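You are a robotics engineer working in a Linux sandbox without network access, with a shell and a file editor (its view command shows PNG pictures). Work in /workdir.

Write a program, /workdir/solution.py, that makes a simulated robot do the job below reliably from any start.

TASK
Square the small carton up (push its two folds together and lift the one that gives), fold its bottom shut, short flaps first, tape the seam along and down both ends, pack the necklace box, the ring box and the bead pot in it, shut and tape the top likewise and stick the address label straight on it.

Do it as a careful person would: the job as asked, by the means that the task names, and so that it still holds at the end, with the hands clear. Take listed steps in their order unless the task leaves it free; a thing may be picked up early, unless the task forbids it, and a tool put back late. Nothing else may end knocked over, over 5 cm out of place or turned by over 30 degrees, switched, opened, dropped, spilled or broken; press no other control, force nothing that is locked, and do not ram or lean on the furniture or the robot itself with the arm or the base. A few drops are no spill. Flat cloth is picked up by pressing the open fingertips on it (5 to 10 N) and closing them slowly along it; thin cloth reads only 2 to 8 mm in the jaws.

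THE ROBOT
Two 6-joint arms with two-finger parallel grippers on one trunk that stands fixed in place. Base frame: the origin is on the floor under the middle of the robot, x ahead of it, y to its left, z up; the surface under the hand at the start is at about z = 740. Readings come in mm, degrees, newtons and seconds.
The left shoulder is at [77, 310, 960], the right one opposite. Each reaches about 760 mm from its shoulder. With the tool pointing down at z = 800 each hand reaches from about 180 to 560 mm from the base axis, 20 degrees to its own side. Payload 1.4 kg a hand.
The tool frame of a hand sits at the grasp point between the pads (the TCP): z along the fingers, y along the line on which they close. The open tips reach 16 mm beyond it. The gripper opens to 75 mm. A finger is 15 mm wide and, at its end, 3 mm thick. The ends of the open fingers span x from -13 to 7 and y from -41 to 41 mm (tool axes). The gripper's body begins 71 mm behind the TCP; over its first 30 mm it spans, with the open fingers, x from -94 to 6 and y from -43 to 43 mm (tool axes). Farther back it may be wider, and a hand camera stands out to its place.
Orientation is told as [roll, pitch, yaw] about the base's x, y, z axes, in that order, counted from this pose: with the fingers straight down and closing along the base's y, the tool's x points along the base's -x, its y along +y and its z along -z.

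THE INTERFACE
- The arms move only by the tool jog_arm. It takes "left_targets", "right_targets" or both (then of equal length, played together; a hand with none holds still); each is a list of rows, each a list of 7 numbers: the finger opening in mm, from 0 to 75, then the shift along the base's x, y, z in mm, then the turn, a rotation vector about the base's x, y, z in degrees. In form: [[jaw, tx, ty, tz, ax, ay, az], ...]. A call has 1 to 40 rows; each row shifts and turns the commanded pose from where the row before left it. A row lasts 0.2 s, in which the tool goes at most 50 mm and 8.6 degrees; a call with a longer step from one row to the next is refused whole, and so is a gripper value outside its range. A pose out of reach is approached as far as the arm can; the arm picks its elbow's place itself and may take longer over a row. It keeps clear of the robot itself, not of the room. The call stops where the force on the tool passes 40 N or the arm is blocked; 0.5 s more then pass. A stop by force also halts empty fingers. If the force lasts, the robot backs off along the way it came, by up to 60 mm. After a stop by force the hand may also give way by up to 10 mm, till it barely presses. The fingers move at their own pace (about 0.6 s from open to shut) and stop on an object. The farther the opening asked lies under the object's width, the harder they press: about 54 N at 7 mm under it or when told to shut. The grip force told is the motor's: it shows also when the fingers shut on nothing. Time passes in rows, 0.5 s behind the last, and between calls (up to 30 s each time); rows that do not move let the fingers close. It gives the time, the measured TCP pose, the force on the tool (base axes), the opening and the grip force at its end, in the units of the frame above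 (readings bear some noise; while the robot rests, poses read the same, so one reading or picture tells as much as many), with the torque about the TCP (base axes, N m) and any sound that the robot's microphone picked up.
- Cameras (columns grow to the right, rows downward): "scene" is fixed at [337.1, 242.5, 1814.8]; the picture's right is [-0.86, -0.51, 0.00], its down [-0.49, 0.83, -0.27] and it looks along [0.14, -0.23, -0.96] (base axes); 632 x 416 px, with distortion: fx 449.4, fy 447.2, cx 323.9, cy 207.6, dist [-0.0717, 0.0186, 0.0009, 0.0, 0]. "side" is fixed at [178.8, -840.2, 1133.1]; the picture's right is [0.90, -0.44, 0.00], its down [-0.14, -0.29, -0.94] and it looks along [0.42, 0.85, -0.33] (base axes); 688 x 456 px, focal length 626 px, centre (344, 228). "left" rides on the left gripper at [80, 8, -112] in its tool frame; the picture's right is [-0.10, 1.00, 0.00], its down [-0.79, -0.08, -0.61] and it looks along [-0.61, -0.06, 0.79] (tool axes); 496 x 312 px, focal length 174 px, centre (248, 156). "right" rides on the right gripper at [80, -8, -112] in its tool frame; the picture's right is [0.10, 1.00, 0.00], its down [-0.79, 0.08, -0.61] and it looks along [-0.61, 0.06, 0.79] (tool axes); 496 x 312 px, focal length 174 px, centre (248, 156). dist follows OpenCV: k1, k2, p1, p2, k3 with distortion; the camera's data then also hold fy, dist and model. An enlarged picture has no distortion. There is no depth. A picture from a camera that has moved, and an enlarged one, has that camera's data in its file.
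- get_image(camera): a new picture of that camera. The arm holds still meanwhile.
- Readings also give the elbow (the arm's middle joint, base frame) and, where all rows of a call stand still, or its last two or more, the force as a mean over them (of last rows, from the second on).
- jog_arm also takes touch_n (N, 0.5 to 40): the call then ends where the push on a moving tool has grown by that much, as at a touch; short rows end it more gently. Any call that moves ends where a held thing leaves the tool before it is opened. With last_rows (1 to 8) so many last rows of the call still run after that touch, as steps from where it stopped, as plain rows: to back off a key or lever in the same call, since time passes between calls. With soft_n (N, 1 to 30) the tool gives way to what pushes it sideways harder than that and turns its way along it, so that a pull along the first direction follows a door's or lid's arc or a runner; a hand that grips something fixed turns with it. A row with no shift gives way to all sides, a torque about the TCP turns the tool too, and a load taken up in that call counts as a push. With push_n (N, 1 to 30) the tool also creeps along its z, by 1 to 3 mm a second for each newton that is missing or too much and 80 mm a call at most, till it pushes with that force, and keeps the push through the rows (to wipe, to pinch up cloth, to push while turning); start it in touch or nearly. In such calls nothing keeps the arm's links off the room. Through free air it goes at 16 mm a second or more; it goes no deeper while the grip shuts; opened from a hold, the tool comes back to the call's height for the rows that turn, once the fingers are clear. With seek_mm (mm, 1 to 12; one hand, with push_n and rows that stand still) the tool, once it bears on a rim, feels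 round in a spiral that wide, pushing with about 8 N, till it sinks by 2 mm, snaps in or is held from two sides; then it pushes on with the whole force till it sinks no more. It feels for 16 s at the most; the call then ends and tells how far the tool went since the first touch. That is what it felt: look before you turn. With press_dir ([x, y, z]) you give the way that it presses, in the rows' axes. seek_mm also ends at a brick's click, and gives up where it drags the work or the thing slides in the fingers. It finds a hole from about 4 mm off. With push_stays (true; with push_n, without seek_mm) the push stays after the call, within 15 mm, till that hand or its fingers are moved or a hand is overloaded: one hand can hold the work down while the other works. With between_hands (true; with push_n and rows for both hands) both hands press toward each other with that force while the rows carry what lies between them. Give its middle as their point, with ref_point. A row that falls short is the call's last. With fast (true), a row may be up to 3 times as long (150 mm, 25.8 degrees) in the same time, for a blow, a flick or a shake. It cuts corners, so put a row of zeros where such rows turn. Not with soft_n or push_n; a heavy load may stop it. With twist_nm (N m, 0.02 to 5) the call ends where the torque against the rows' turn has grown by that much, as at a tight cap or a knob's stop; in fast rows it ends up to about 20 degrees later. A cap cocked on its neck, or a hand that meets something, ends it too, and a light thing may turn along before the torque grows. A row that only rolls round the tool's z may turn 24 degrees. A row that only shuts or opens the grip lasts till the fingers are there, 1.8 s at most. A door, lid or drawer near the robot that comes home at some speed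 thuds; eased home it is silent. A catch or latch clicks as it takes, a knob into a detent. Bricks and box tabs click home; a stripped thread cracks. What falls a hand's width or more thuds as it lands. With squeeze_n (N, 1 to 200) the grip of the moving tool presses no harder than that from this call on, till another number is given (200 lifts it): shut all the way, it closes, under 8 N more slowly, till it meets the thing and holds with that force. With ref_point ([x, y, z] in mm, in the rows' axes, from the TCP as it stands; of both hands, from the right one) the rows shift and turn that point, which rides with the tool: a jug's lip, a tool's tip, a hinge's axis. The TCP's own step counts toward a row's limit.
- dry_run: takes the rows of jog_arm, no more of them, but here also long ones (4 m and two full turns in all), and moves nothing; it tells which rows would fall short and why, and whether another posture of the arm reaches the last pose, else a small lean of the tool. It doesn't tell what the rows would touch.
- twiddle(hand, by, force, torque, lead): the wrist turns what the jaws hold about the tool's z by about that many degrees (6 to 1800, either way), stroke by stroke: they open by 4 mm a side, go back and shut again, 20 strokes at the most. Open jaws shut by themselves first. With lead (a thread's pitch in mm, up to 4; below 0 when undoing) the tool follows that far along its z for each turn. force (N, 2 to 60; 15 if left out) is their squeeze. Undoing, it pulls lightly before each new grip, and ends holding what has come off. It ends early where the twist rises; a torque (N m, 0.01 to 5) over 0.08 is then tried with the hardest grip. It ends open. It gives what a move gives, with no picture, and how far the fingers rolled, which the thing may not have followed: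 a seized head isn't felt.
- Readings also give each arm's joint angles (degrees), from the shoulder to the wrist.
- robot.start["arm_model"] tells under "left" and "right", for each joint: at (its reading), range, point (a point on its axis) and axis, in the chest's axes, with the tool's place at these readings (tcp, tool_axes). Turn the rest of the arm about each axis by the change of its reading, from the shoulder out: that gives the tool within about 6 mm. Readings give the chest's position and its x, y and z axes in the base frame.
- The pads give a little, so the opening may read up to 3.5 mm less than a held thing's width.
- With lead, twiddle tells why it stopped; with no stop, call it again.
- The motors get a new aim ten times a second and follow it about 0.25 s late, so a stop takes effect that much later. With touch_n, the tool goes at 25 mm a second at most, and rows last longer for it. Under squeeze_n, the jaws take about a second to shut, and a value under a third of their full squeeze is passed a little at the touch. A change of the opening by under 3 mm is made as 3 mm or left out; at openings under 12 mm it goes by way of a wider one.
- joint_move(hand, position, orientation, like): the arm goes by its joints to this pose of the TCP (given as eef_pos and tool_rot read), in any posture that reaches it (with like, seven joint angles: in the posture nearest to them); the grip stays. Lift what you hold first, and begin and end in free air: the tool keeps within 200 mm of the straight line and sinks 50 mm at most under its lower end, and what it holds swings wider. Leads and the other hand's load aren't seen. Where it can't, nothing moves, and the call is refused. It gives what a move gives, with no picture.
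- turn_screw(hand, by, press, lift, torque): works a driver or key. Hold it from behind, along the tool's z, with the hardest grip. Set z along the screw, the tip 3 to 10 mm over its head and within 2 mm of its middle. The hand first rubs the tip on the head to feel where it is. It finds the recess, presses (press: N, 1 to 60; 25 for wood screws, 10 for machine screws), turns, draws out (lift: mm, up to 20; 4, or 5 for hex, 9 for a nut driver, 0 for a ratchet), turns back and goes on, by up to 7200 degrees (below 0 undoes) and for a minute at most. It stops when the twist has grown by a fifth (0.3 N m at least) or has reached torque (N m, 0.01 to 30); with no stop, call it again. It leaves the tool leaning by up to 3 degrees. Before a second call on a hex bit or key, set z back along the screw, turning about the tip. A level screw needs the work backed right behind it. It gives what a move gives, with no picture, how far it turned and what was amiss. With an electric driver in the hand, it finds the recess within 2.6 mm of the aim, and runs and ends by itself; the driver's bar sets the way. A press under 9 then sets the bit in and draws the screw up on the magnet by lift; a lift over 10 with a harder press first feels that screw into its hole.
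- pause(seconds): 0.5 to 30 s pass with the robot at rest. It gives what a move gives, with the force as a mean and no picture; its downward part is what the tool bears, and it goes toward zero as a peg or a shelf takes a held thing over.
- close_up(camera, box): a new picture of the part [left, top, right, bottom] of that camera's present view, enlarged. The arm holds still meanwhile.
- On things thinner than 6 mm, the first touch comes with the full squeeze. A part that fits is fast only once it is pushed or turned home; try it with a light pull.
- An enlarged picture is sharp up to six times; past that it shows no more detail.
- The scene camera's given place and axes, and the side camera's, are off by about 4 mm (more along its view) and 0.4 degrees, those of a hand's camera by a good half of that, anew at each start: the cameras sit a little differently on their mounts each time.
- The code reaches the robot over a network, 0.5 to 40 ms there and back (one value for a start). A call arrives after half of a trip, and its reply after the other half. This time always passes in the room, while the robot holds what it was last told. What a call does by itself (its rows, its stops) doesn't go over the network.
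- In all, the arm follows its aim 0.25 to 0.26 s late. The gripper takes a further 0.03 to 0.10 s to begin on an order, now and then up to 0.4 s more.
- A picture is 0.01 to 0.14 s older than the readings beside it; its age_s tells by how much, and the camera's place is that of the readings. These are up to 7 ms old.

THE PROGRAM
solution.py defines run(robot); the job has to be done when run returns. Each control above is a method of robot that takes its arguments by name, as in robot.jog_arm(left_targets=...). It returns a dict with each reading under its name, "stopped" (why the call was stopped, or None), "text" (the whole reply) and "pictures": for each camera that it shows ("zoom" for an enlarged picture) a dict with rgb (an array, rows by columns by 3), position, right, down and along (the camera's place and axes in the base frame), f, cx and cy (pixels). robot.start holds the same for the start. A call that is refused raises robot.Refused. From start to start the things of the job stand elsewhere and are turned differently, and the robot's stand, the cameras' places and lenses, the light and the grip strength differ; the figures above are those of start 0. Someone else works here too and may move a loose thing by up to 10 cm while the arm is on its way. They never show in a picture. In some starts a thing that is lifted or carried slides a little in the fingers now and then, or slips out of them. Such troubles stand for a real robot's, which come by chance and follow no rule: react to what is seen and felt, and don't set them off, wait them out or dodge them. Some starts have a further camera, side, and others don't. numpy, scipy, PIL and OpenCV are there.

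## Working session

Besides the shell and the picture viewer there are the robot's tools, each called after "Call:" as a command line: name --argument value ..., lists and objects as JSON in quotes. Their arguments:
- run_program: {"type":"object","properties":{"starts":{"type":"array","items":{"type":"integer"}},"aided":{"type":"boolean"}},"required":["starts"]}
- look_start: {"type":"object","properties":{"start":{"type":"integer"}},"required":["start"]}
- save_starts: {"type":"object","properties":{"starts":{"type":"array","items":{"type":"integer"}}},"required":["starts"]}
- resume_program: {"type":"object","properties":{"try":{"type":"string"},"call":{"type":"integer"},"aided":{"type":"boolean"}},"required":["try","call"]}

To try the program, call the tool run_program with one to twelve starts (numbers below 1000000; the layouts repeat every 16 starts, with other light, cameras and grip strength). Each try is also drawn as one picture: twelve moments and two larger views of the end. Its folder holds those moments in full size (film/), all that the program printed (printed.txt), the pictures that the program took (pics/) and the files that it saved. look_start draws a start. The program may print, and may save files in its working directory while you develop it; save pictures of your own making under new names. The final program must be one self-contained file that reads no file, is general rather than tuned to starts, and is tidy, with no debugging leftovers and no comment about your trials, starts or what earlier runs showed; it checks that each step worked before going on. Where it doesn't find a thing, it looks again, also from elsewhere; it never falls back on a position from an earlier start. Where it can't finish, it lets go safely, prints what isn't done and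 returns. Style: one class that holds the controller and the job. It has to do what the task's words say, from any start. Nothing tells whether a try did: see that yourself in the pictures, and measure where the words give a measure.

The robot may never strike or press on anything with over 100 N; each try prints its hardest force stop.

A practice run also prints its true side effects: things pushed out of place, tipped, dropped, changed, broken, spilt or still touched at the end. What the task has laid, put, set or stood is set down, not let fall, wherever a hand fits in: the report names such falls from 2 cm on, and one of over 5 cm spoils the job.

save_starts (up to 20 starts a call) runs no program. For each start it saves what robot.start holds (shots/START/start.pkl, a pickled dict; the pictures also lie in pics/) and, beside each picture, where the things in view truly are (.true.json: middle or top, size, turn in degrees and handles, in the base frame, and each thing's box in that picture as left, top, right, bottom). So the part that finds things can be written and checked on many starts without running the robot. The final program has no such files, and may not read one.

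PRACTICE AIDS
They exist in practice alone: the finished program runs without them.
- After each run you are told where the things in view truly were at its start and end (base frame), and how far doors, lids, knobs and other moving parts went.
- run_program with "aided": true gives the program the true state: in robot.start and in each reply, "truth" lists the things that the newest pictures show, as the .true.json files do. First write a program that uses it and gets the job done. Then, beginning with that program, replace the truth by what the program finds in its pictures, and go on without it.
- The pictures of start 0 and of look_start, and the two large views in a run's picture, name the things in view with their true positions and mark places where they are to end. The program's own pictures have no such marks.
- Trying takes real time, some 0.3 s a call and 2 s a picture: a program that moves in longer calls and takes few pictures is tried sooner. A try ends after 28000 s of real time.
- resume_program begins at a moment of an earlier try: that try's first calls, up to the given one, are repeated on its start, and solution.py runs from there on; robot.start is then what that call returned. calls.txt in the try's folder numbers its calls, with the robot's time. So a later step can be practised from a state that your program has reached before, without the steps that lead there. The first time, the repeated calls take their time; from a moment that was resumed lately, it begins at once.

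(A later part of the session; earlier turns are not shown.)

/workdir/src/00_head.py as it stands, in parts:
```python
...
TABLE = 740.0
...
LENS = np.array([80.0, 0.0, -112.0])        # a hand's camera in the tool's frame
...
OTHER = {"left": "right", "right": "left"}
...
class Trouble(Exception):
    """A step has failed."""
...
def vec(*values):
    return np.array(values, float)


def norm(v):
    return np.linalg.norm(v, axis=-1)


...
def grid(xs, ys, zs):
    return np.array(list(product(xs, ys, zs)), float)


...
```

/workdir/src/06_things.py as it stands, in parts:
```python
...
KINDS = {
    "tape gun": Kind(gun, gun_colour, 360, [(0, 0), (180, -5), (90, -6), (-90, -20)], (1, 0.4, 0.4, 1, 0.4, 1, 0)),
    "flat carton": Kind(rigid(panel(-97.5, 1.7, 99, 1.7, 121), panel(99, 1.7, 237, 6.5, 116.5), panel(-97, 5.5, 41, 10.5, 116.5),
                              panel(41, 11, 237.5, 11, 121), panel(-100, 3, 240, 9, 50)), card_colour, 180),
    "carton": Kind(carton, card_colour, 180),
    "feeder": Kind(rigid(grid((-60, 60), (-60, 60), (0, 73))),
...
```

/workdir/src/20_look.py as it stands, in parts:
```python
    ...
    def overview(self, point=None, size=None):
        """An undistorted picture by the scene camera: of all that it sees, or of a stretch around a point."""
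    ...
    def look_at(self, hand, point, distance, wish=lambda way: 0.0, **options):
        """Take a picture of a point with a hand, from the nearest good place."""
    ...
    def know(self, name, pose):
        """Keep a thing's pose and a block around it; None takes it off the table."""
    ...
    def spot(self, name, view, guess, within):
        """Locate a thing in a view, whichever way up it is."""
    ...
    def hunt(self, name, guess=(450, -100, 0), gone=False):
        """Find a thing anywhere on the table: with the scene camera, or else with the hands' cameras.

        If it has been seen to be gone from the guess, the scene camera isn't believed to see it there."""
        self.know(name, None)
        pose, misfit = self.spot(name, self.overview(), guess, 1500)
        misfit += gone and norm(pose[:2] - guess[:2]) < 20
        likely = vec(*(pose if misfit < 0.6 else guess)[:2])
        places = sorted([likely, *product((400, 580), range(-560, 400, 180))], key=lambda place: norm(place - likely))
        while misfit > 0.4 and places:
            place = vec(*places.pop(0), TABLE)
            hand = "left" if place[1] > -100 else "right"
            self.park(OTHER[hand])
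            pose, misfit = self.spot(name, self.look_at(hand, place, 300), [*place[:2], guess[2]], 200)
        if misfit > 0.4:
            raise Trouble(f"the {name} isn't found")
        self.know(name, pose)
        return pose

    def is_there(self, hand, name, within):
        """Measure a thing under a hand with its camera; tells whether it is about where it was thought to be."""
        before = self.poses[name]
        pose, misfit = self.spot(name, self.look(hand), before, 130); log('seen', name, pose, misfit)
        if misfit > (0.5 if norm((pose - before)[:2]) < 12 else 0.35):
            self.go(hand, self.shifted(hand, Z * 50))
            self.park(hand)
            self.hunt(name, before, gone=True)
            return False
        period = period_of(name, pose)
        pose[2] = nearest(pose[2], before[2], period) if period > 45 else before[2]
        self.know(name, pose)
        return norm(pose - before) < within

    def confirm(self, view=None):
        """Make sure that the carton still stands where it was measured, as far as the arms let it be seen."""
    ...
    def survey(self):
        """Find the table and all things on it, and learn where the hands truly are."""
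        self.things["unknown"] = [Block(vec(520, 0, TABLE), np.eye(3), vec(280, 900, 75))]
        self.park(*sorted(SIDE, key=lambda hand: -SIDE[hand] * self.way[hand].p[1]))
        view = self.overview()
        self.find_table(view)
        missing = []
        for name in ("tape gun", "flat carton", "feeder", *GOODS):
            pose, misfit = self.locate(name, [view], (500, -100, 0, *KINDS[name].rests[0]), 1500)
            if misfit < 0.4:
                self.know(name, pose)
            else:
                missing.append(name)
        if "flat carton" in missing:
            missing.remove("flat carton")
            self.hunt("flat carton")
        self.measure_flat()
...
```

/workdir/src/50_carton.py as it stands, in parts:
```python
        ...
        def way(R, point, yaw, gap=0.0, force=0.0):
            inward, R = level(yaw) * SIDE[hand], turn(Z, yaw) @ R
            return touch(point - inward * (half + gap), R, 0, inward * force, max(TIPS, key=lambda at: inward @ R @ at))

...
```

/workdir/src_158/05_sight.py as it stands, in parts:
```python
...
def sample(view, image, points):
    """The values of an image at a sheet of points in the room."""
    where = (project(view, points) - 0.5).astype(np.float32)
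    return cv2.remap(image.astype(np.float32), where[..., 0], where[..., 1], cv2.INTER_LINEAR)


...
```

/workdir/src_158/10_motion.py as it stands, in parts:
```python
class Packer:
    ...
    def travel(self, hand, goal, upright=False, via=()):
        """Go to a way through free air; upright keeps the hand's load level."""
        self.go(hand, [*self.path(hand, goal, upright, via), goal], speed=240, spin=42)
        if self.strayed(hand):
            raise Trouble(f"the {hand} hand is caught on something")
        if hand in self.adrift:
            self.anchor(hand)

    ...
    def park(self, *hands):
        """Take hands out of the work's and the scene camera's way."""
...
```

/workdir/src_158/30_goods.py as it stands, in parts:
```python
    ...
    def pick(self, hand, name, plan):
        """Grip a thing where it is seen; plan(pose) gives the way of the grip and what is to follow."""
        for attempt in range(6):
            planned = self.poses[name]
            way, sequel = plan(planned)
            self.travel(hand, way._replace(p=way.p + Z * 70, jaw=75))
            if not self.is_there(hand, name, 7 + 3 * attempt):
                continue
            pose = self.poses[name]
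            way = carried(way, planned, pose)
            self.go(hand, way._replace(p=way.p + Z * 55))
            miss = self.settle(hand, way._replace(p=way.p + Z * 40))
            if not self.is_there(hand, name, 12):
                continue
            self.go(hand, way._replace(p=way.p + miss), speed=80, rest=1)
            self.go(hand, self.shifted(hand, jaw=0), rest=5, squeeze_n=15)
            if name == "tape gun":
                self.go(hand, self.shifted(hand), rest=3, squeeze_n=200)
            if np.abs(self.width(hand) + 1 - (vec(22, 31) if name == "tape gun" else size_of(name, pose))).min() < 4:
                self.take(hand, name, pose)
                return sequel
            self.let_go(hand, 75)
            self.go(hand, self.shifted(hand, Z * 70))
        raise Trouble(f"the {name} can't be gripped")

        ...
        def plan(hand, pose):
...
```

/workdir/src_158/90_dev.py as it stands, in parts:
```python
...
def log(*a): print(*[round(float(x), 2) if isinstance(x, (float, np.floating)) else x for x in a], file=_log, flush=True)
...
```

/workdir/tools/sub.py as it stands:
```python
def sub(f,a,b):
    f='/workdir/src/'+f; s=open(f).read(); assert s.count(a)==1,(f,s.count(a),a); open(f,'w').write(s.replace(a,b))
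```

```bash
cd /workdir && cat src/05_sight.py src/06_things.py
```

```text
# -------------------------------------------------------------------- pictures

def project(view, points):
    local = (points - view.p) @ view.R
    return local[..., :2] / np.maximum(local[..., 2:], 5) * view.f + view.centre


def on_level(view, pixel, z=TABLE):
    """The point at a height that a pixel shows."""
    ray = view.R @ vec(*(pixel - view.centre) / view.f, 1)
    return view.p + ray * (z - view.p[2]) / ray[2]


def nudged(view, change):
    """The same picture, as taken by a camera that is shifted and turned."""
    return view._replace(p=view.p + change[:3], R=turn(change[3:]) @ view.R)


def sample(view, image, points):
    """The values of an image at a sheet of points in the room."""
    where = (project(view, points) - 0.5).astype(np.float32)
    return cv2.remap(image.astype(np.float32), where[..., 0], where[..., 1], cv2.INTER_LINEAR)


def silhouette(view, parts, window=None, fine=1, shades=None):
    """The share of each pixel that convex parts cover; the window is (left, top, columns, rows, pixel size).

    Parts with shades are layers that hide each other, and the first of them is flat."""
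    left, top, columns, rows, size = window or (0, 0, *view.light.shape[::-1], 1)
    canvas = np.zeros((rows * fine, columns * fine), np.uint8)
    layers = list(zip(parts, shades or [1] * len(parts)))
    if shades and np.linalg.det(parts[0][:3] - view.p) < 0:
        layers.reverse()
    for part, shade in layers:
        points = np.clip((project(view, part) - (left, top)) * fine / size - 0.5, -8000, 8000)
        cv2.fillConvexPoly(canvas, cv2.convexHull(np.round(points * 16).astype(np.int32)), 255 * shade, cv2.LINE_8, 4)
    return cv2.resize(canvas, (columns, rows), interpolation=cv2.INTER_AREA).astype(np.float32) / 255


def search(sight, shape, guess, yaws, region, shades=None):
    """The pose, within a region of the table, at which a shape covers a mask best."""
    view, mask, known = sight
    rows, columns = np.array(mask.shape) // 2
    evidence = cv2.resize((mask * known + 0.3 * ~known).astype(np.float32), (columns, rows), interpolation=cv2.INTER_AREA)
    allowed = silhouette(view, region, (0, 0, columns, rows, 2)) > 0
    anchor = project(view, vec(*guess[:2], TABLE))
    best = (-np.inf, guess)
    for yaw in yaws:
        parts = shape([*guess[:2], yaw, *guess[3:]])
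        radius = min(int(np.abs(project(view, np.vstack(parts)) - anchor).max() / 2) + 5, columns)
        cover = silhouette(view, parts, (*(anchor - 2 * radius - 1), 2 * radius + 1, 2 * radius + 1, 2), 1, shades)
        rim = cv2.dilate(cover, np.ones((7, 7))) - cover
        score = cv2.filter2D(evidence, -1, cover / (cover.sum() + 1) - 0.5 * rim / (rim.sum() + 1), borderType=cv2.BORDER_CONSTANT)
        _, top, _, pixel = cv2.minMaxLoc(np.where(allowed, score, -1))
        if top > best[0]:
            best = (top, [*on_level(view, 2 * vec(*pixel) + 1)[:2], yaw, *guess[3:]])
    return vec(*best[1])


def fit(sights, shape, guess, spread, blurs=(7, 4, 2, 1, 1), moved=lambda view, x: view, shades=None):
    """Fit the silhouette of shape(x) to masks; a sight is a view, a mask and where that mask can be trusted.

    Those numbers of x that have no spread are kept. Gives x, its information matrix, and the share of the silhouette that is wrong
    or could not be seen."""
    guess, spread = np.array(guess, float), np.maximum(np.pad(spread, (0, len(guess) - len(spread))), 1e-6)
    crops = []
    for view, mask, known in sights:
        points = project(view, np.vstack(shape(guess)))
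        extent = np.ptp(points, axis=0).max()
        low = np.maximum(points.min(axis=0) - 0.25 * extent - 6, 0).astype(int)
        high = np.minimum(points.max(axis=0) + 0.25 * extent + 6, mask.shape[::-1]).astype(int)
        size = max(1, round((high - low).max() / 220))
        columns, rows = (high - low) // size
        if min(columns, rows) > 8:
            cut = np.s_[low[1]:low[1] + rows * size, low[0]:low[0] + columns * size]
            crops.append((view, (*low, columns, rows, size), *(
                cv2.resize(image[cut].astype(np.float32), (columns, rows), interpolation=cv2.INTER_AREA)
                for image in (mask * known, known))))
    if not crops:
        return guess, np.diag(spread ** -2), 1.0

    def misfit(x, blur):
        parts = shape(x)
        return np.concatenate([
            cv2.GaussianBlur(silhouette(moved(view, x), parts, window, 4, shades) * known - mask, (0, 0), blur)
            [::blur, ::blur].ravel() for view, window, mask, known in crops]) * blur ** 1.5

    x, free = guess.copy(), spread > 1e-5
    for blur in blurs:
        for _ in range(3):
            miss, steps = misfit(x, blur), spread * 0.02 * (blur + 1)
            slopes = np.column_stack([misfit(x + step, blur) - misfit(x - step, blur) if step.max() > 1e-5 else 0 * miss
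                                      for step in np.diag(steps)]) / (2 * steps)
            information = slopes.T @ slopes + np.diag(spread ** -2)
            x -= free * np.linalg.solve(information, slopes.T @ miss + (x - guess) / spread ** 2)
    wrong = seen = whole = 0.0
    for view, window, mask, known in crops:
        cover = silhouette(moved(view, x), shape(x), window, 4, shades)
        close = cv2.blur(cover, (max(window[2:4]) // 10,) * 2) + cover > 0.01
        wrong += np.abs(cover * known - mask)[close].sum()
        seen, whole = seen + (cover * known).sum(), whole + cover.sum()
    return x, information, wrong / seen if seen > 0.3 * whole > 0 else 1.0


# -------------------------------------------------------------------- the things
# A thing's pose begins with x, y and yaw; its shape is a list of convex parts.

def placed(parts, x, y, yaw):
    return [part @ turn(Z, yaw).T + vec(x, y, TABLE) for part in parts]


def disc(x, y, radius, heights):
    return np.array([vec(x, y, z) + radius * level(a) for a in range(0, 360, 15) for z in heights])


def rigid(*parts):
    return lambda pose: placed(parts, *pose[:3])


def tipping(axis, *parts):
    """The shape of a thing that may have fallen over about an axis; its pose ends with the angle of that."""
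    def shape(pose):
        tipped = [part @ turn(axis, pose[3]).T for part in parts]
        block = around(np.vstack(tipped), 0)
        return placed([part - block.p + Z * block.half for part in tipped], *pose[:3])

    return shape


def size_of(name, pose):
    return np.ptp(np.vstack(KINDS[name].shape((0, 0, 0, *pose[3:]))), axis=0)


def period_of(name, pose):
    return 180 if name in GOODS and pose[3] else KINDS[name].period


def panel(x0, z0, x1, z1, half):
    return np.vstack([grid((x,), (-half, half), (z - 1.7, z + 1.7)) for x, z in ((x0, z0), (x1, z1))])


def carton(pose):
    """The opened carton: the middle of its walls (x, y, yaw of the seam), its tilt about the seam, how far its walls
    are off square, and how far its flaps are folded in: the upper ones (left, right, near, far), all lower ones."""
    x, y, yaw, tilt, skewed, *upper, lower = pose
    parts = []
    for out, (half, reach, hinge), angle in zip((-X, X, -Y, Y), ((72, 101.7, 47),) * 2 + ((102, 71.7, 50.5),) * 2, upper):
        along = np.cross(Z, out) * half
        for knots in ([(0, -hinge), (0, hinge)], *([(0, end * hinge), (70 * sin(a), end * (hinge + 70 * cos(a)))]
                                                   for end, a in ((1, angle), (-1, lower)))):
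            parts.append(np.array([out * (reach - inward) + Z * z for inward, z in knots])[:, None]
                         + grid((-1, 1), (-1.7, 1.7), (-1.2, 1.2)) @ np.array([along, out, Z]))
    form = turn(X, -tilt) @ np.array([[1, -sin(skewed), 0], [0, cos(skewed), 0], [0, 0, 1]])
    parts = np.reshape(parts, (12, 16, 3)) @ form.T
    return placed(parts - Z * parts[..., 2].min(), x, y, yaw)


def carton_edges(view, pose):
    """The pixels at which a view shows the edges of the standing carton's walls and flaps."""
    sheets = []
    for (wall, upper, lower), angle in zip(np.reshape(carton(pose), (4, 3, 2, 2, 4, 3)).mean(axis=4), pose[5:9]):
        foot = wall[0] if pose[9] else lower[1]
        sheets += [((wall[1, 0], *foot, wall[1, 1]), False), ((upper[0, 0], *upper[1], upper[0, 1]), bool(angle > 25))]
    canvas = np.zeros(view.light.shape, np.uint8)
    for points, closed in sorted(sheets, key=lambda sheet: np.mean(sheet[0], axis=0)[2]):
        outline = np.round((project(view, np.array(points)) - 0.5) * 16).astype(np.int32)
        cv2.fillConvexPoly(canvas, outline, 0, cv2.LINE_8, 4)
        cv2.polylines(canvas, [outline], closed, 1, 3, cv2.LINE_8, 4)
    return canvas > 0


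def drum(x, z, radius, ys):
    return disc(x, z, radius, ys)[:, [0, 2, 1]]


# The tape gun's frame lies in the roller: x forward, y along the roller, z up as it is used.
# Its parts from one side to the other: the hub, the loose tape, the roller, the handle, the roll, the hub again and the steel plate.
GUN = (drum(-103.5, 57.3, 37.7, (-27.5,)), np.vstack([grid((x,), (-24, 24), (z,)) for x, z in ((-55, 81), (-12, -6))]),
       drum(0, 0, 13, (-25, 25)), grid((-293, -164), (-15, 15), (19, 41)), drum(-103.5, 57.3, 54.5, (-27, 24)), drum(-103.5, 57.3, 37.7, (24.5,)),
       np.vstack([grid((x,), (26, 29), zs) for x, zs in ((-183, (20, 70)), (-90, (14, 70)), (8, (-10, 5)))]))


def gun_frame(pose, up=0.0):
    """The frame of the gun that is up above the table; its pose ends with its roll and its pitch, both 0 if it lies on its plate."""
    G = turn(Z, pose[2]) @ turn(Y, pose[4]) @ turn(X, pose[3] - 90)
    return vec(*pose[:2] - G[:2] @ vec(-142, 0, 52), TABLE + up - (np.vstack(GUN) @ G[2]).min()), G


def gun(pose):
    roller, G = gun_frame(pose)
    return [roller + part @ G.T for part in GUN]


def ramp(values, low, high):
    return np.clip((values - low) / (high - low), 0, 1)


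def patch_size(mask):
    """For each pixel of a mask, how many pixels its patch has."""
    _, patches, stats, _ = cv2.connectedComponentsWithStats(mask.astype(np.uint8))
    return stats[patches, cv2.CC_STAT_AREA]


def paler(view, low, high):
    """What is paler than the table top, as far as the exposure lets that show; glare on the table itself is left out."""
    pale = ramp(view.light, min(low, view.glare - 0.09), min(high, view.glare - 0.02)).astype(np.float32)
    glaring = (pale > 0) & (patch_size(pale > 0) > 0.1 * pale.size)
    return pale * ~glaring


def table_colour(view):
    return (np.hypot(view.red, view.yellow) < 0.075) & (np.abs(view.light) < 0.45)


def card_colour(view):
    return ramp(view.yellow, 0.11, 0.18) * ramp(view.red, 0.1, 0.16) * ramp(view.red, 1.0, 0.8)


def label_colour(view):
    """The label is white, and its print counts as part of it."""
    white = cv2.morphologyEx(paler(view, 0.1, 0.22), cv2.MORPH_CLOSE, cv2.getStructuringElement(cv2.MORPH_ELLIPSE, (7, 7)))
    return np.where(patch_size(white < 0.9) < 2500, 1, white)


def gun_colour(view):
    """The gun's handle and hub are red, and its tape is brown."""
    return np.maximum(ramp(view.red - np.maximum(view.yellow, 0), 0.2, 0.3), 0.4 * ramp(np.minimum(view.red, view.yellow + 0.05), 0.17, 0.27))


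def pot_colour(view):
    """The pot's lid is pale, and the beads in it are pink."""
    pink = view.red - view.yellow
    return (1 - card_colour(view)) * np.maximum.reduce([
        paler(view, 0.25, 0.35), ramp(pink, 0.035, 0.065) * ramp(view.light, -0.8, -0.6), ramp(pink, -0.02, 0.03) * ramp(view.red, 0.1, 0.16)])


# For each thing: its shape, how much a pixel looks like it, after how many degrees it looks the same again,
# the ends of its pose in all the ways that it may rest, and the shades of its parts.
# The flat carton's pose is the middle of the wall that lies on the table, heading for the fold that has to come up.
Kind = namedtuple("Kind", "shape colour period rests shades", defaults=([()], None))
KINDS = {
    "tape gun": Kind(gun, gun_colour, 360, [(0, 0), (180, -5), (90, -6), (-90, -20)], (1, 0.4, 0.4, 1, 0.4, 1, 0)),
    "flat carton": Kind(rigid(panel(-97.5, 1.7, 99, 1.7, 121), panel(99, 1.7, 237, 6.5, 116.5), panel(-97, 5.5, 41, 10.5, 116.5),
                              panel(41, 11, 237.5, 11, 121), panel(-100, 3, 240, 9, 50)), card_colour, 180),
    "carton": Kind(carton, card_colour, 180),
    "feeder": Kind(rigid(grid((-60, 60), (-60, 60), (0, 73))),
                   lambda view: np.maximum(ramp(view.light, -0.45, -0.65), 0.8 * label_colour(view)), 90),
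    "label": Kind(rigid(grid((-45, 45), (-30, 30), (75,))), label_colour, 180),
    "necklace box": Kind(tipping(X, grid((-70, 70), (-22, 22), (0, 26))),
                         lambda view: ramp(view.yellow - view.red, 0.1, 0.18) * ramp(view.yellow, 0.14, 0.22), 180, [(0,), (90,)]),
    "ring box": Kind(tipping(Y, grid((-25, 25), (-25, 25), (0, 36))),
                     lambda view: np.maximum(ramp(view.yellow, -0.06, -0.14) * ramp(view.light, -0.2, -0.4),
                                             ramp(view.light, -0.7, -0.9)), 90, [(0,), (90,)]),
    "bead pot": Kind(tipping(Y, disc(0, 0, 24, (50, 55)), disc(0, 0, 22, (0, 36))), pot_colour, 15, [(0,), (90,)]),
}
# Grips on the gun's handle: the hand's slant, its camera's side (1: towards the roll) and the place along the gun.
TAPING_GRIP = 17, 1, -192
GUN_GRIPS = (25, -1, -208), TAPING_GRIP, (38, -1, -202), (10, -1, -222), (0, 1, -196), (-20, 1, -210)
GUN_ROUTE = vec(440, -440, 90, 0, 22), vec(440, -440, 180, 0, 22)        # its poses while it is turned round for taping
LABEL_ROOM = grid((-48, 48), (-33, 33), (45, 80))   # what the hands have to keep out of at the label on its feeder
LABEL_HEIGHT = TABLE + 75
FIXED = ("feeder", "label", "tape gun")
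# How each of the goods goes into the carton: its place along and across the seam, the side of the hand's camera,
# the hand's tilt and lean, and how deep and how far off its middle it is gripped.
Stow = namedtuple("Stow", "along across side tilt lean depth offset")
GOODS = {"necklace box": Stow(-10, 30, -1, 3, 10, 12, 0), "ring box": Stow(39, -26, 1, 10, -5, 13, 14),
         "bead pot": Stow(-21, -26, -1, 10, -5, 14, 0)}
# The table, the part of it where the instructions stand, and the robot's stand.
ROOM = [Block(vec(1000, 0, 0), np.eye(3), vec(780, 2000, TABLE)), Block(vec(1020, -200, TABLE), np.eye(3), vec(300, 450, 280)),
        Block(vec(0, 0, 460), np.eye(3), vec(110, 400, 480))]
# The upper flaps in the order of folding: where the carton's pose holds their angle, and from which angle on they count as folded.
FLAPS = {"right": (6, 46), "left": (5, 46), "far": (8, 26), "near": (7, 26)}
# Where the carton stands (x, y, the yaw of its seam) to have its bottom and its top folded, to be taped, and to be rolled over.
FOLDING = vec(465, -175, -54), vec(484, -192, -56)
TAPING = vec(442, -104, -37)
LYING = vec(480, -160, -65)        # where it is best stood up from
ROLLING = vec(432, -192, -54), vec(425, -212, -54), vec(430, -235, -54)
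WORK = np.vstack([disc(*place[:2], share * radius, (TABLE + 8,))                  # the part of the table that all this takes
                  for place, radius in ((TAPING, 175), (FOLDING[1], 130), (ROLLING[1], 150)) for share in (0.3, 0.55, 0.8, 1)])
HANDOVER = np.vstack([disc(385, 45, radius, (TABLE + 8,)) for radius in (20, 50, 80, 105)])         # the part that both hands reach
```

```bash
cd /workdir && cat src/50_carton.py
```

```text
    # ---------------------------------------------------------------- handling the opened carton

    def frame(self):
        """The point on the table under the carton's middle, the seam's direction, and the direction across it."""
        x, y, yaw = self.poses["carton"][:3]
        return vec(x, y, TABLE), level(yaw), level(yaw + 90)

    def expect(self, **changes):
        """Note what a step should have changed on the carton."""
        names = ("x", "y", "yaw", "tilt", "skewed", "left", "right", "near", "far", "lower")
        self.know("carton", [changes.get(name, value) for name, value in zip(names, self.poses["carton"])])

    def unfolded(self):
        """The upper flaps that are still to be folded, in their order."""
        return [name for name, (k, folded) in FLAPS.items() if self.poses["carton"][k] < folded]

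    def with_flaps(self, view, pose):
        """The standing carton's pose, with those upper flaps corrected whose edges are not where they should be."""
        steps = np.hypot(*[cv2.morphologyEx(tone, cv2.MORPH_GRADIENT, np.ones((3, 3))) for tone in (view.light, 2 * view.red)])
        evidence, pose = (ramp(steps, 0, 0.2) - 0.5) * view.free, pose.copy()
        for name, (k, folded) in reversed(FLAPS.items()):
            if (self.seams, name) not in self.creased or name in SIDE and pose[7:9].max() > 15:
                continue
            angles = np.arange(-8, 97 if k < 7 else 61, 4)
            scores = vec(*[evidence[carton_edges(view, (*pose[:k], angle, *pose[k + 1:]))].sum() for angle in angles])
            expected, doubt = (angles >= folded, 30) if pose[k] >= folded else (np.abs(angles - pose[k]) < 9, 60)
            if scores.max() > scores[expected].max() + doubt:
                pose[k] = angles[scores.argmax()]
        return pose

    def measure(self):
        """Measure the carton with the scene camera; of the states that it may be in, take the one that fits best."""
        expected = self.poses["carton"]
        view = self.overview(vec(*expected[:2], TABLE + 100), 700)

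        def match(guess, within=170):
            spread = (12, 12, 5, 0, 2 if self.seams or guess[6] > 45 else 8)
            return self.locate("carton", [view], guess, within, spread, turns=30, but=("flat carton",))

        pose, misfit = match(expected)
        shut = 90 * bool(self.seams)
        others = []
        if self.former is not None and np.abs(self.former - expected)[[3, 7, 9]].max() > 45:
            others += [match(self.former)]
        if misfit > 0.1:
            others += [match((*expected[:3], 90, 0, *[shut] * 4, 0)), match((*expected[:3], 0, 0, 0, 0, 0, 0, shut))]
        for other, worse in others:
            if worse < misfit - 0.015:
                log('   other', other, round(worse, 3), 'against', pose, round(misfit, 3))
                pose, misfit = other, worse
        if "flat carton" in self.poses:
            flat, worse = self.locate("flat carton", [view], self.poses["flat carton"], 130, turns=30, but=("carton",))
            self.know("flat carton", flat if worse < misfit else None)
            if worse < misfit:
                return self.know("carton", None)
        if not pose[3] and pose[7] < 80 and ((seen := self.with_flaps(view, pose)) != pose).any():
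            log('   flaps', seen, 'against', pose)
            pose, misfit = match(seen, 0)
        self.misfit = misfit
        if misfit > 0.3:
            raise Trouble("the carton isn't seen in any state that it should be in")
        self.know("carton", pose)

    def stand(self):
        """Pinch a long flap and stand the carton at its place; one that lies on its side is tipped on to its far end."""
        x, y, yaw, tilt, skewed = self.poses["carton"][:5]
        goal, lower = FOLDING[bool(self.seams)], 90 * bool(self.seams)
        skews = (skewed, 0) if self.seams else (-skewed if tilt else skewed, -18)        # a standing carton springs back further

        def pinch(slant, swing, along, share=0.0, jaw=0.0, back=0.0, up=0.0):
            angle, skew = 90 - tilt * (1 - share), np.interp(share, (0, 1), skews)
            *place, course = vec(x, y, yaw) + (goal - (x, y, yaw)) * share
            seam, across = level(course), level(course + 90)
            middle = vec(*place, TABLE + up + 73 * cos(angle) + (52 + 70 * cos(lower)) * sin(angle))
            flap = -across * (102 + back) + Z * (72 * cos(skew) + 0.1 * back) - seam * (along + 72 * sin(skew))
            R = turn(-seam, angle + slant * (1 - share)) @ axes(cos(swing) * across + sin(swing) * seam, across)
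            return touch(middle + turn(-seam, angle) @ flap, R, jaw, at=vec(0, 0, 12))

        def room(grip):
            return min(self.ease("left", [pinch(*grip), pinch(*grip, back=50), pinch(*grip, 0.35, up=25)]), 6)

        grip = max(((slant, swing, along) for along, swing in product((30, 0), (60, 66))
                    for slant in (range(15, 43, 3) if tilt else (0, -8, 8))), key=room); log('pinch', grip, room(grip))
        if room(grip) < 2:
            return self.slide(LYING if tilt else goal)
        pinch = partial(pinch, *grip)
        self.travel("left", pinch(0, 50, 50))
        self.confirm()
        self.go("left", pinch(0, 50), speed=100, rest=1)
        self.go("left", pinch(0), rest=4)
        if self.width("left") < 1:
            raise Trouble("the flap wasn't caught")
        self.go("left", [pinch(share, up=np.interp(share, (0, 0.2, 1), (10, 25, 20))) for share in np.linspace(0, 1, 7)], speed=120)
        self.go("left", pinch(1)._replace(force=-2 * Z), speed=30, rest=2)
        self.expect(x=goal[0], y=goal[1], yaw=goal[2], tilt=0, skewed=skews[1], left=0, right=0, near=0, far=-3, lower=lower)
        self.go("left", pinch(1, 50), rest=2)
        self.go("left", pinch(1, 50, 70))

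    def rim(self):
        """The middle of the carton's upper face, once that is shut."""
        return self.frame()[0] + Z * (106.5 + 69 * cos(self.poses["carton"][-1]))

    def fold_short(self, hand):
        """Fold the short flap on a hand's side in, so far that it stays there; the other hand backs the opposite wall."""
        middle, seam, across = self.rim() - Z * 7, *self.frame()[1:]
        other, inward = OTHER[hand], seam * SIDE[hand]
        hinge = (seam * 101.7 + across * 14) * SIDE[hand]
        tools = {"left": axes(turn(seam, 20) @ (seam * sin(30) - Z * cos(30)), -across),
                 "right": axes(turn(seam, 32) @ (-seam * sin(3) - Z * cos(3)), -across)}

        def ways(angle, force=0.0, gap=0.0, up=0.0):
            along, onto = inward * sin(angle) + Z * cos(angle), inward * cos(angle) - Z * sin(angle)
            level_force = force * max(cos(angle), 0)
            fold = touch(middle - hinge + along * (59 if force else 55) - onto * 3 + Z * up, tools[hand], 36,
                         onto * force - Z * 0.3 * level_force, vec(0, -18 * np.sign(tools[hand][:, 1] @ inward), 16))
            back = touch(middle + hinge + inward * (5 + gap) + Z * (1.3 * up - 14), tools[other], 0, -inward * level_force)
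            return (fold, back) if hand == "left" else (back, fold)

        self.approach(*ways(-15, gap=18, up=60))
        self.move(*ways(-15, gap=18), speed=100, rest=1)
        self.creased.add((self.seams, hand))
        steps = ((0, 1), (10, 3.5), (20, 5.5), (30, 6), (45, 6), (60, 6), (75, 6), (90, 6), (105, 5), (118, 5), (129, 6))
        self.move(*zip(*[ways(*step) for step in steps]), speed=40, rest=1)
        if self.strayed(hand):
            raise Trouble("the flap isn't felt under the finger")
        self.expect(skewed=0, **{hand: 70})
        self.move(*zip(*[ways(angle, gap=12) for angle in (120, 100, 80, 60, 40)], ways(30, gap=12, up=50)), speed=80)

    def fold_long(self, name):
        """Pinch the far or the near long flap and fold it; the right hand keeps the short ones under the first."""
        middle, seam, across = self.rim(), *self.frame()[1:]
        side, start = 1 if name == "far" else -1, max(self.poses["carton"][FLAPS[name][0]], 0)

        def hold(up, along=55, roll=0, down=0.0, aside=12):
            R = turn(across, roll) @ axes(turn(seam, 33) @ -Z, -across)
            return touch(middle + seam * along - across * aside + Z * up, R, 75, -Z * down, vec(0, 39 * np.sign(R[:, 1] @ seam), 16))

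        def pinch(angle, jaw=0.0, down=0.0, twist=0.0, back=0.0):
            T, forward = turn(seam, side * angle), -Z * cos(72) + seam * sin(72)
            point = middle - Z * 3.5 + side * across * 70 - seam * 82 + T @ (Z * 54 + side * across * 2 - forward * back)
            way = touch(point, T @ axes(forward, -Z), jaw, -Z * down, at=vec(0, 0, 12))
            return way._replace(torque=way.torque + side * seam * twist)

        def bend(*steps, **options):
            self.go("left", [pinch(max(angle, start), 0, *push) for angle, *push in steps], speed=60, spin=30, **options)
            log('bend', steps[-1], self.width("left"), self.pose("left")[0] - self.way["left"].p, turn_vector(self.pose("left")[1] @ self.way["left"].R.T))
            if not 1 < self.width("left") < 4.5 or self.strayed("left"):
                raise Trouble("the flap is jammed or has slipped out")

        self.approach(pinch(start, 45, back=60), hold(110) if side == 1 else self.way["right"])
        self.go("left", pinch(start, 45), speed=100, rest=1)
        self.go("left", pinch(start), rest=3)
        if self.width("left") < 1:
            raise Trouble("the flap wasn't caught")
        self.creased.add((self.seams, name))
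        if side == 1:       # one finger takes the right flap down, and only then can the other one reach over the left flap
            bend((0, 4.5))
            self.go("right", [hold(45, roll=22), hold(0, 54, 22, 2), hold(0, 38, 22, 1)], speed=70)
            along = 38 - np.clip((self.tip("right") - self.way["right"].p - self.way["right"].R @ TIP) @ seam, 0, 12)
            self.go("right", [hold(0, along, 22, 1), hold(-4, along, 8), hold(-10, 38)], speed=70)
        bend((0, 7), (15, 7, 0.3), (30, 5, 0.15))
        bend((45, 5))
        if side == 1:
            self.go("right", hold(110, 39, aside=30))
            self.park("right")
        bend((60, 5), (84, 4.5), rest=2)
        self.expect(left=85, right=85, **{name: 38})
        self.go("left", [pinch(60, 0, 3), pinch(42)])
        self.go("left", pinch(42, 34), rest=1)
        self.go("left", pinch(42, 34, back=45))

    def prod(self, hand, path, half, pivot=False):
        """How a fingertip on a wall takes its end of an axle through some points, each with a yaw; a pivot touches with one corner only.

        Gives how much room that leaves, and the hand's way for a point, a yaw, a gap to the wall and a force."""
        body = np.vstack(hand_parts(0)) - TIP
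        body = body[body[:, 2] < 0] / norm(body[body[:, 2] < 0])[:, None]

        def way(R, point, yaw, gap=0.0, force=0.0):
            inward, R = level(yaw) * SIDE[hand], turn(Z, yaw) @ R
            return touch(point - inward * (half + gap), R, 0, inward * force, max(TIPS, key=lambda at: inward @ R @ at))

        def slope(R):           # by how many degrees the hand keeps off the wall
            return -np.degrees((SIDE[hand] * body @ R[0]).max())

        def merit(R):
            ways = [way(R, *path[k], 20) for k in (0, 2, -1)]
            points = np.vstack([self.hand_points(hand, *way[:3]) for way in ways])
            free = min(outside(points, block) - wanted for block, wanted in zip(ROOM, (8, 0, 40)))
            pointed = 2.5 * np.diff(np.sort(SIDE[hand] * TIPS @ R[0]))[-1] if pivot else free
            return min(self.ease(hand, ways, self.others("carton")), free, slope(R), pointed)

        options = [axes(level(90 - 90 * SIDE[hand] + swing) * cos(pitch) - Z * sin(pitch), Z) @ turn(Z, roll)
                   for swing, pitch, roll in product(range(-60, 31, 6), (15, 25, 35, 45), range(0, 360, 15))]
        room, R = max(((merit(R), R) for R in options if slope(R) > 4), key=lambda option: option[0])
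        return room, partial(way, R)

    def carry(self, options, force, pivot=False):
        """Move the carton between two fingertips; the options are paths for the axle, each with half of its length.

        Gives whether there was room for one of them."""
        found = []
        for path, half in options:
            rooms, hands = zip(*[self.prod(hand, path, half, pivot) for hand in SIDE])
            found.append((min(rooms), hands, path))
            if min(rooms) > 5:
                break
        room, hands, path = max(found, key=lambda option: option[0]); log('axle', len(found), room)
        if room < 0.5:
            return False

        def ways(*where):
            return [way(*where) for way in hands]

        self.approach(*ways(*path[0], 22))
        self.move(*ways(*path[0], 8), speed=80)
        self.move(*ways(*path[0], 0, force), speed=30, rest=1)
        self.move(*zip(*[ways(*step, 0, force) for step in path]), speed=50, rest=1)
        self.move(*zip(ways(*path[-1]), ways(*path[-1], 22)), speed=70)
        return True

    def slide(self, goal):
        """Slide the carton to a place, by its ends or else by its long walls."""
        height, holds = self.rim()[2] - 55, ((0, -25, 103.5), (-90, 0, 73.5), (-90, -50, 73.5), (0, 20, 103.5))
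        if self.poses["carton"][3]:
            height, holds = TABLE + 65, ((0, 0, 103.5), (0, -30, 103.5), (0, 30, 103.5))
        line = np.linspace(self.poses["carton"][:3], goal, 5)
        if not self.carry([([(vec(x, y, height) + aside * level(yaw + swing + 90), yaw + swing) for x, y, yaw in line], half)
                           for swing, aside, half in holds], 5):
            return self.shove(goal)
        self.expect(x=goal[0], y=goal[1], yaw=goal[2])

    def shove(self, goal):
        """Push a carton that only one hand reaches some way towards a place."""
        x, y, yaw, tilt, *_, lower = self.poses["carton"]
        start, found = vec(x, y, TABLE + (65 if tilt else 55 + 30 * cos(lower))), []
        for hand, (swing, half) in product(SIDE, ((0, 103.5), (-90, 73.5))[:1 if tilt else 2]):
            inward = level(yaw + swing) * SIDE[hand]
            length = min(inward[:2] @ (goal[:2] - (x, y)), 80)
            if length > 8:
                path = [(start + inward * along, yaw + swing) for along in np.linspace(0, length, 5)]
                room, way = self.prod(hand, path, half)
                found += [(length, hand, way, path)] * bool(room > 1)
        if not found:
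            raise Trouble("the carton is out of reach")
        _, hand, way, path = max(found, key=lambda option: option[0]); log('shove', hand, path[0], path[-1])
        self.travel(hand, way(*path[0], 22))
        self.confirm()
        self.go(hand, [way(*path[0], 8), *(way(*step, 0, 1) for step in path)], speed=40, rest=1)
        self.expect(x=path[-1][0][0], y=path[-1][0][1])
        self.go(hand, [way(*path[-1]), way(*path[-1], 22)], speed=70)

    def roll_over(self):
        """Lift the carton, which stands on its open flaps, by an axle near its front, and let it swing down on its back."""
        middle, _, across = self.frame()
        yaw = self.poses["carton"][2]
        path = ((-43, 120), (-43, 150), (-43, 190), (-35, 188), (-10, 177), (20, 163), (45, 148), (60, 132), (65, 113))
        if not self.carry([([(middle + across * forward + Z * up, yaw) for forward, up in path], 103.5)], 8, pivot=True):
            raise Trouble("there is no room to roll the carton over")
        self.know("carton", (*(middle + across * 70)[:2], yaw, 90, 0, 90, 90, 90, 90, 0))
```

```bash
cd /workdir && cat tools/sub.py && python3 - <<'E'
exec(open('/workdir/tools/sub.py').read())
sub('20_look.py','''        self.know(name, None)
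        pose, misfit = self.spot(name, self.overview(), guess, 1500)
        misfit += gone and norm(pose[:2] - guess[:2]) < 20
        likely = vec(*(pose if misfit < 0.6 else guess)[:2])
        places = sorted([likely, *product((400, 580), range(-560, 400, 180))], key=lambda place: norm(place - likely))
        while misfit > 0.4 and places:
            place = vec(*places.pop(0), TABLE)
            hand = "left" if place[1] > -100 else "right"
            self.park(OTHER[hand])
            pose, misfit = self.spot(name, self.look_at(hand, place, 300), [*place[:2], guess[2]], 200)
        if misfit > 0.4:
            raise Trouble(f"the {name} isn't found")
        self.know(name, pose)
        return pose
''','''        self.know(name, None)
        view = self.overview()
        pose, misfit = self.spot(name, view, guess or (450, -100, 0), 1500)
        likely = [pose[:2]] if misfit < 0.6 else [vec(*guess[:2])] if guess else []
        misfit += gone and norm(pose[:2] - guess[:2]) < 20

        def remoteness(place):
            shown = sample(view, view.free, vec(*place, TABLE) + grid(*[range(-120, 121, 40)] * 2, (0,))[None]).mean()
            return 600 * shown + sum(norm(place - other) for other in likely)

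        places = likely + sorted(grid((400, 580), range(-560, 400, 180)), key=remoteness)
        while misfit > 0.4 and places:
            pose, misfit = self.glance(name, places.pop(0), pose[2])
        if misfit > 0.4:
            raise Trouble(f"the {name} isn't found")
        self.know(name, pose)
        return pose

    def glance(self, name, place, yaw):
        """Look for a thing around a place with the nearer hand; what is seen off the picture's middle is looked at again."""
        for _ in range(3):
            hand = "left" if place[1] > -100 else "right"
            self.park(OTHER[hand])
            view = self.look_at(hand, vec(*place, TABLE), 300, lambda way: -0.5 * (way.p + way.R @ LENS)[2])
            pose, misfit = self.spot(name, view, (*place, yaw), 200); log('glance', place, pose, misfit)
            if misfit > 0.5 or norm(pose[:2] - place) < 60:
                break
            place, yaw = pose[:2], pose[2]
        return pose, misfit
''')
E
grep -n "hunt(" src/*.py
```

```text
def sub(f,a,b):
    f='/workdir/src/'+f; s=open(f).read(); assert s.count(a)==1,(f,s.count(a),a); open(f,'w').write(s.replace(a,b))
src/20_look.py:143:    def hunt(self, name, guess=(450, -100, 0), gone=False):
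src/20_look.py:184:            self.hunt(name, before, gone=True)
src/20_look.py:220:            self.hunt("flat carton")
src/20_look.py:229:            self.hunt(name)
src/20_look.py:253:            pose = self.hunt("flat carton", (x, y, yaw))
src/55_pack.py:78:            self.hunt(name)
src/60_tape.py:165:        self.hunt("tape gun", self.poses["tape gun"])
```

```bash
cd /workdir && python3 - <<'E'
exec(open('/workdir/tools/sub.py').read())
sub('20_look.py','def hunt(self, name, guess=(450, -100, 0), gone=False):','def hunt(self, name, guess=(), gone=False):')
sub('20_look.py','''        pose, misfit = self.spot(name, view, guess or (450, -100, 0), 1500)
        likely = [pose[:2]] if misfit < 0.6 else [vec(*guess[:2])] if guess else []
''','''        pose, misfit = self.spot(name, view, guess if len(guess) else MIDDLE, 1500)
        likely = [pose[:2]] if misfit < 0.6 else [vec(*guess[:2])] if len(guess) else []
''')
sub('20_look.py','(500, -100, 0, *KINDS[name].rests[0])','(*MIDDLE, *KINDS[name].rests[0])')
sub('06_things.py','''# The upper flaps in the order''','''MIDDLE = 480, -100, 0              # the pose from which a search of the whole table sets out
# The upper flaps in the order''')
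sub('30_goods.py','''        for attempt in range(6):
            planned = self.poses[name]
            way, sequel = plan(planned)
            self.travel(hand, way._replace(p=way.p + Z * 70, jaw=75))
            if not self.is_there(hand, name, 7 + 3 * attempt):
                continue
''','''        missed = 0

        def seen(within):
            """If other pictures have twice shown the thing where this hand's camera missed it, they are believed."""
            nonlocal missed
            before = self.poses[name]
            there = missed > 1 or self.is_there(hand, name, within)
            missed += not there and norm((self.poses[name] - before)[:2]) < 7 and self.way[hand].p[2] > TABLE + 200
            return there

        for attempt in range(6):
            planned = self.poses[name]
            way, sequel = plan(planned)
            self.travel(hand, way._replace(p=way.p + Z * 70, jaw=75))
            if not seen(7 + 3 * attempt):
                continue
''')
sub('30_goods.py','if not self.is_there(hand, name, 12):','if not seen(12):')
E
sed -n 175,200p src/20_look.py
```

```text
        return pose, misfit

    def is_there(self, hand, name, within):
        """Measure a thing under a hand with its camera; tells whether it is about where it was thought to be."""
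        before = self.poses[name]
        pose, misfit = self.spot(name, self.look(hand), before, 130); log('seen', name, pose, misfit)
        if misfit > (0.5 if norm((pose - before)[:2]) < 12 else 0.35):
            self.go(hand, self.shifted(hand, Z * 50))
            self.park(hand)
            self.hunt(name, before, gone=True)
            return False
        period = period_of(name, pose)
        pose[2] = nearest(pose[2], before[2], period) if period > 45 else before[2]
        self.know(name, pose)
        return norm(pose - before) < within

    def confirm(self, view=None):
        """Make sure that the carton still stands where it was measured, as far as the arms let it be seen."""
        name = "carton" if "carton" in self.poses else "flat carton"
        middle = self.things[name][0].p
        view, card, known = self.sight(view or self.overview(middle, 620), "carton", but=("flat carton",))
        cover = silhouette(view, KINDS[name].shape(self.poses[name])) > 0
        pixel = norm(middle - view.p) / view.f
        close = cv2.blur(cover.astype(np.float32), (int(120 / pixel),) * 2) > 0.01
        loads = [grown(self.way[hand].p + load @ self.way[hand].R.T, 10) for hand, load in self.held.items() if len(load)]
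        wrong = known & close & (silhouette(view, loads) == 0) & np.where(cover, table_colour(view), card > 0.5)
```

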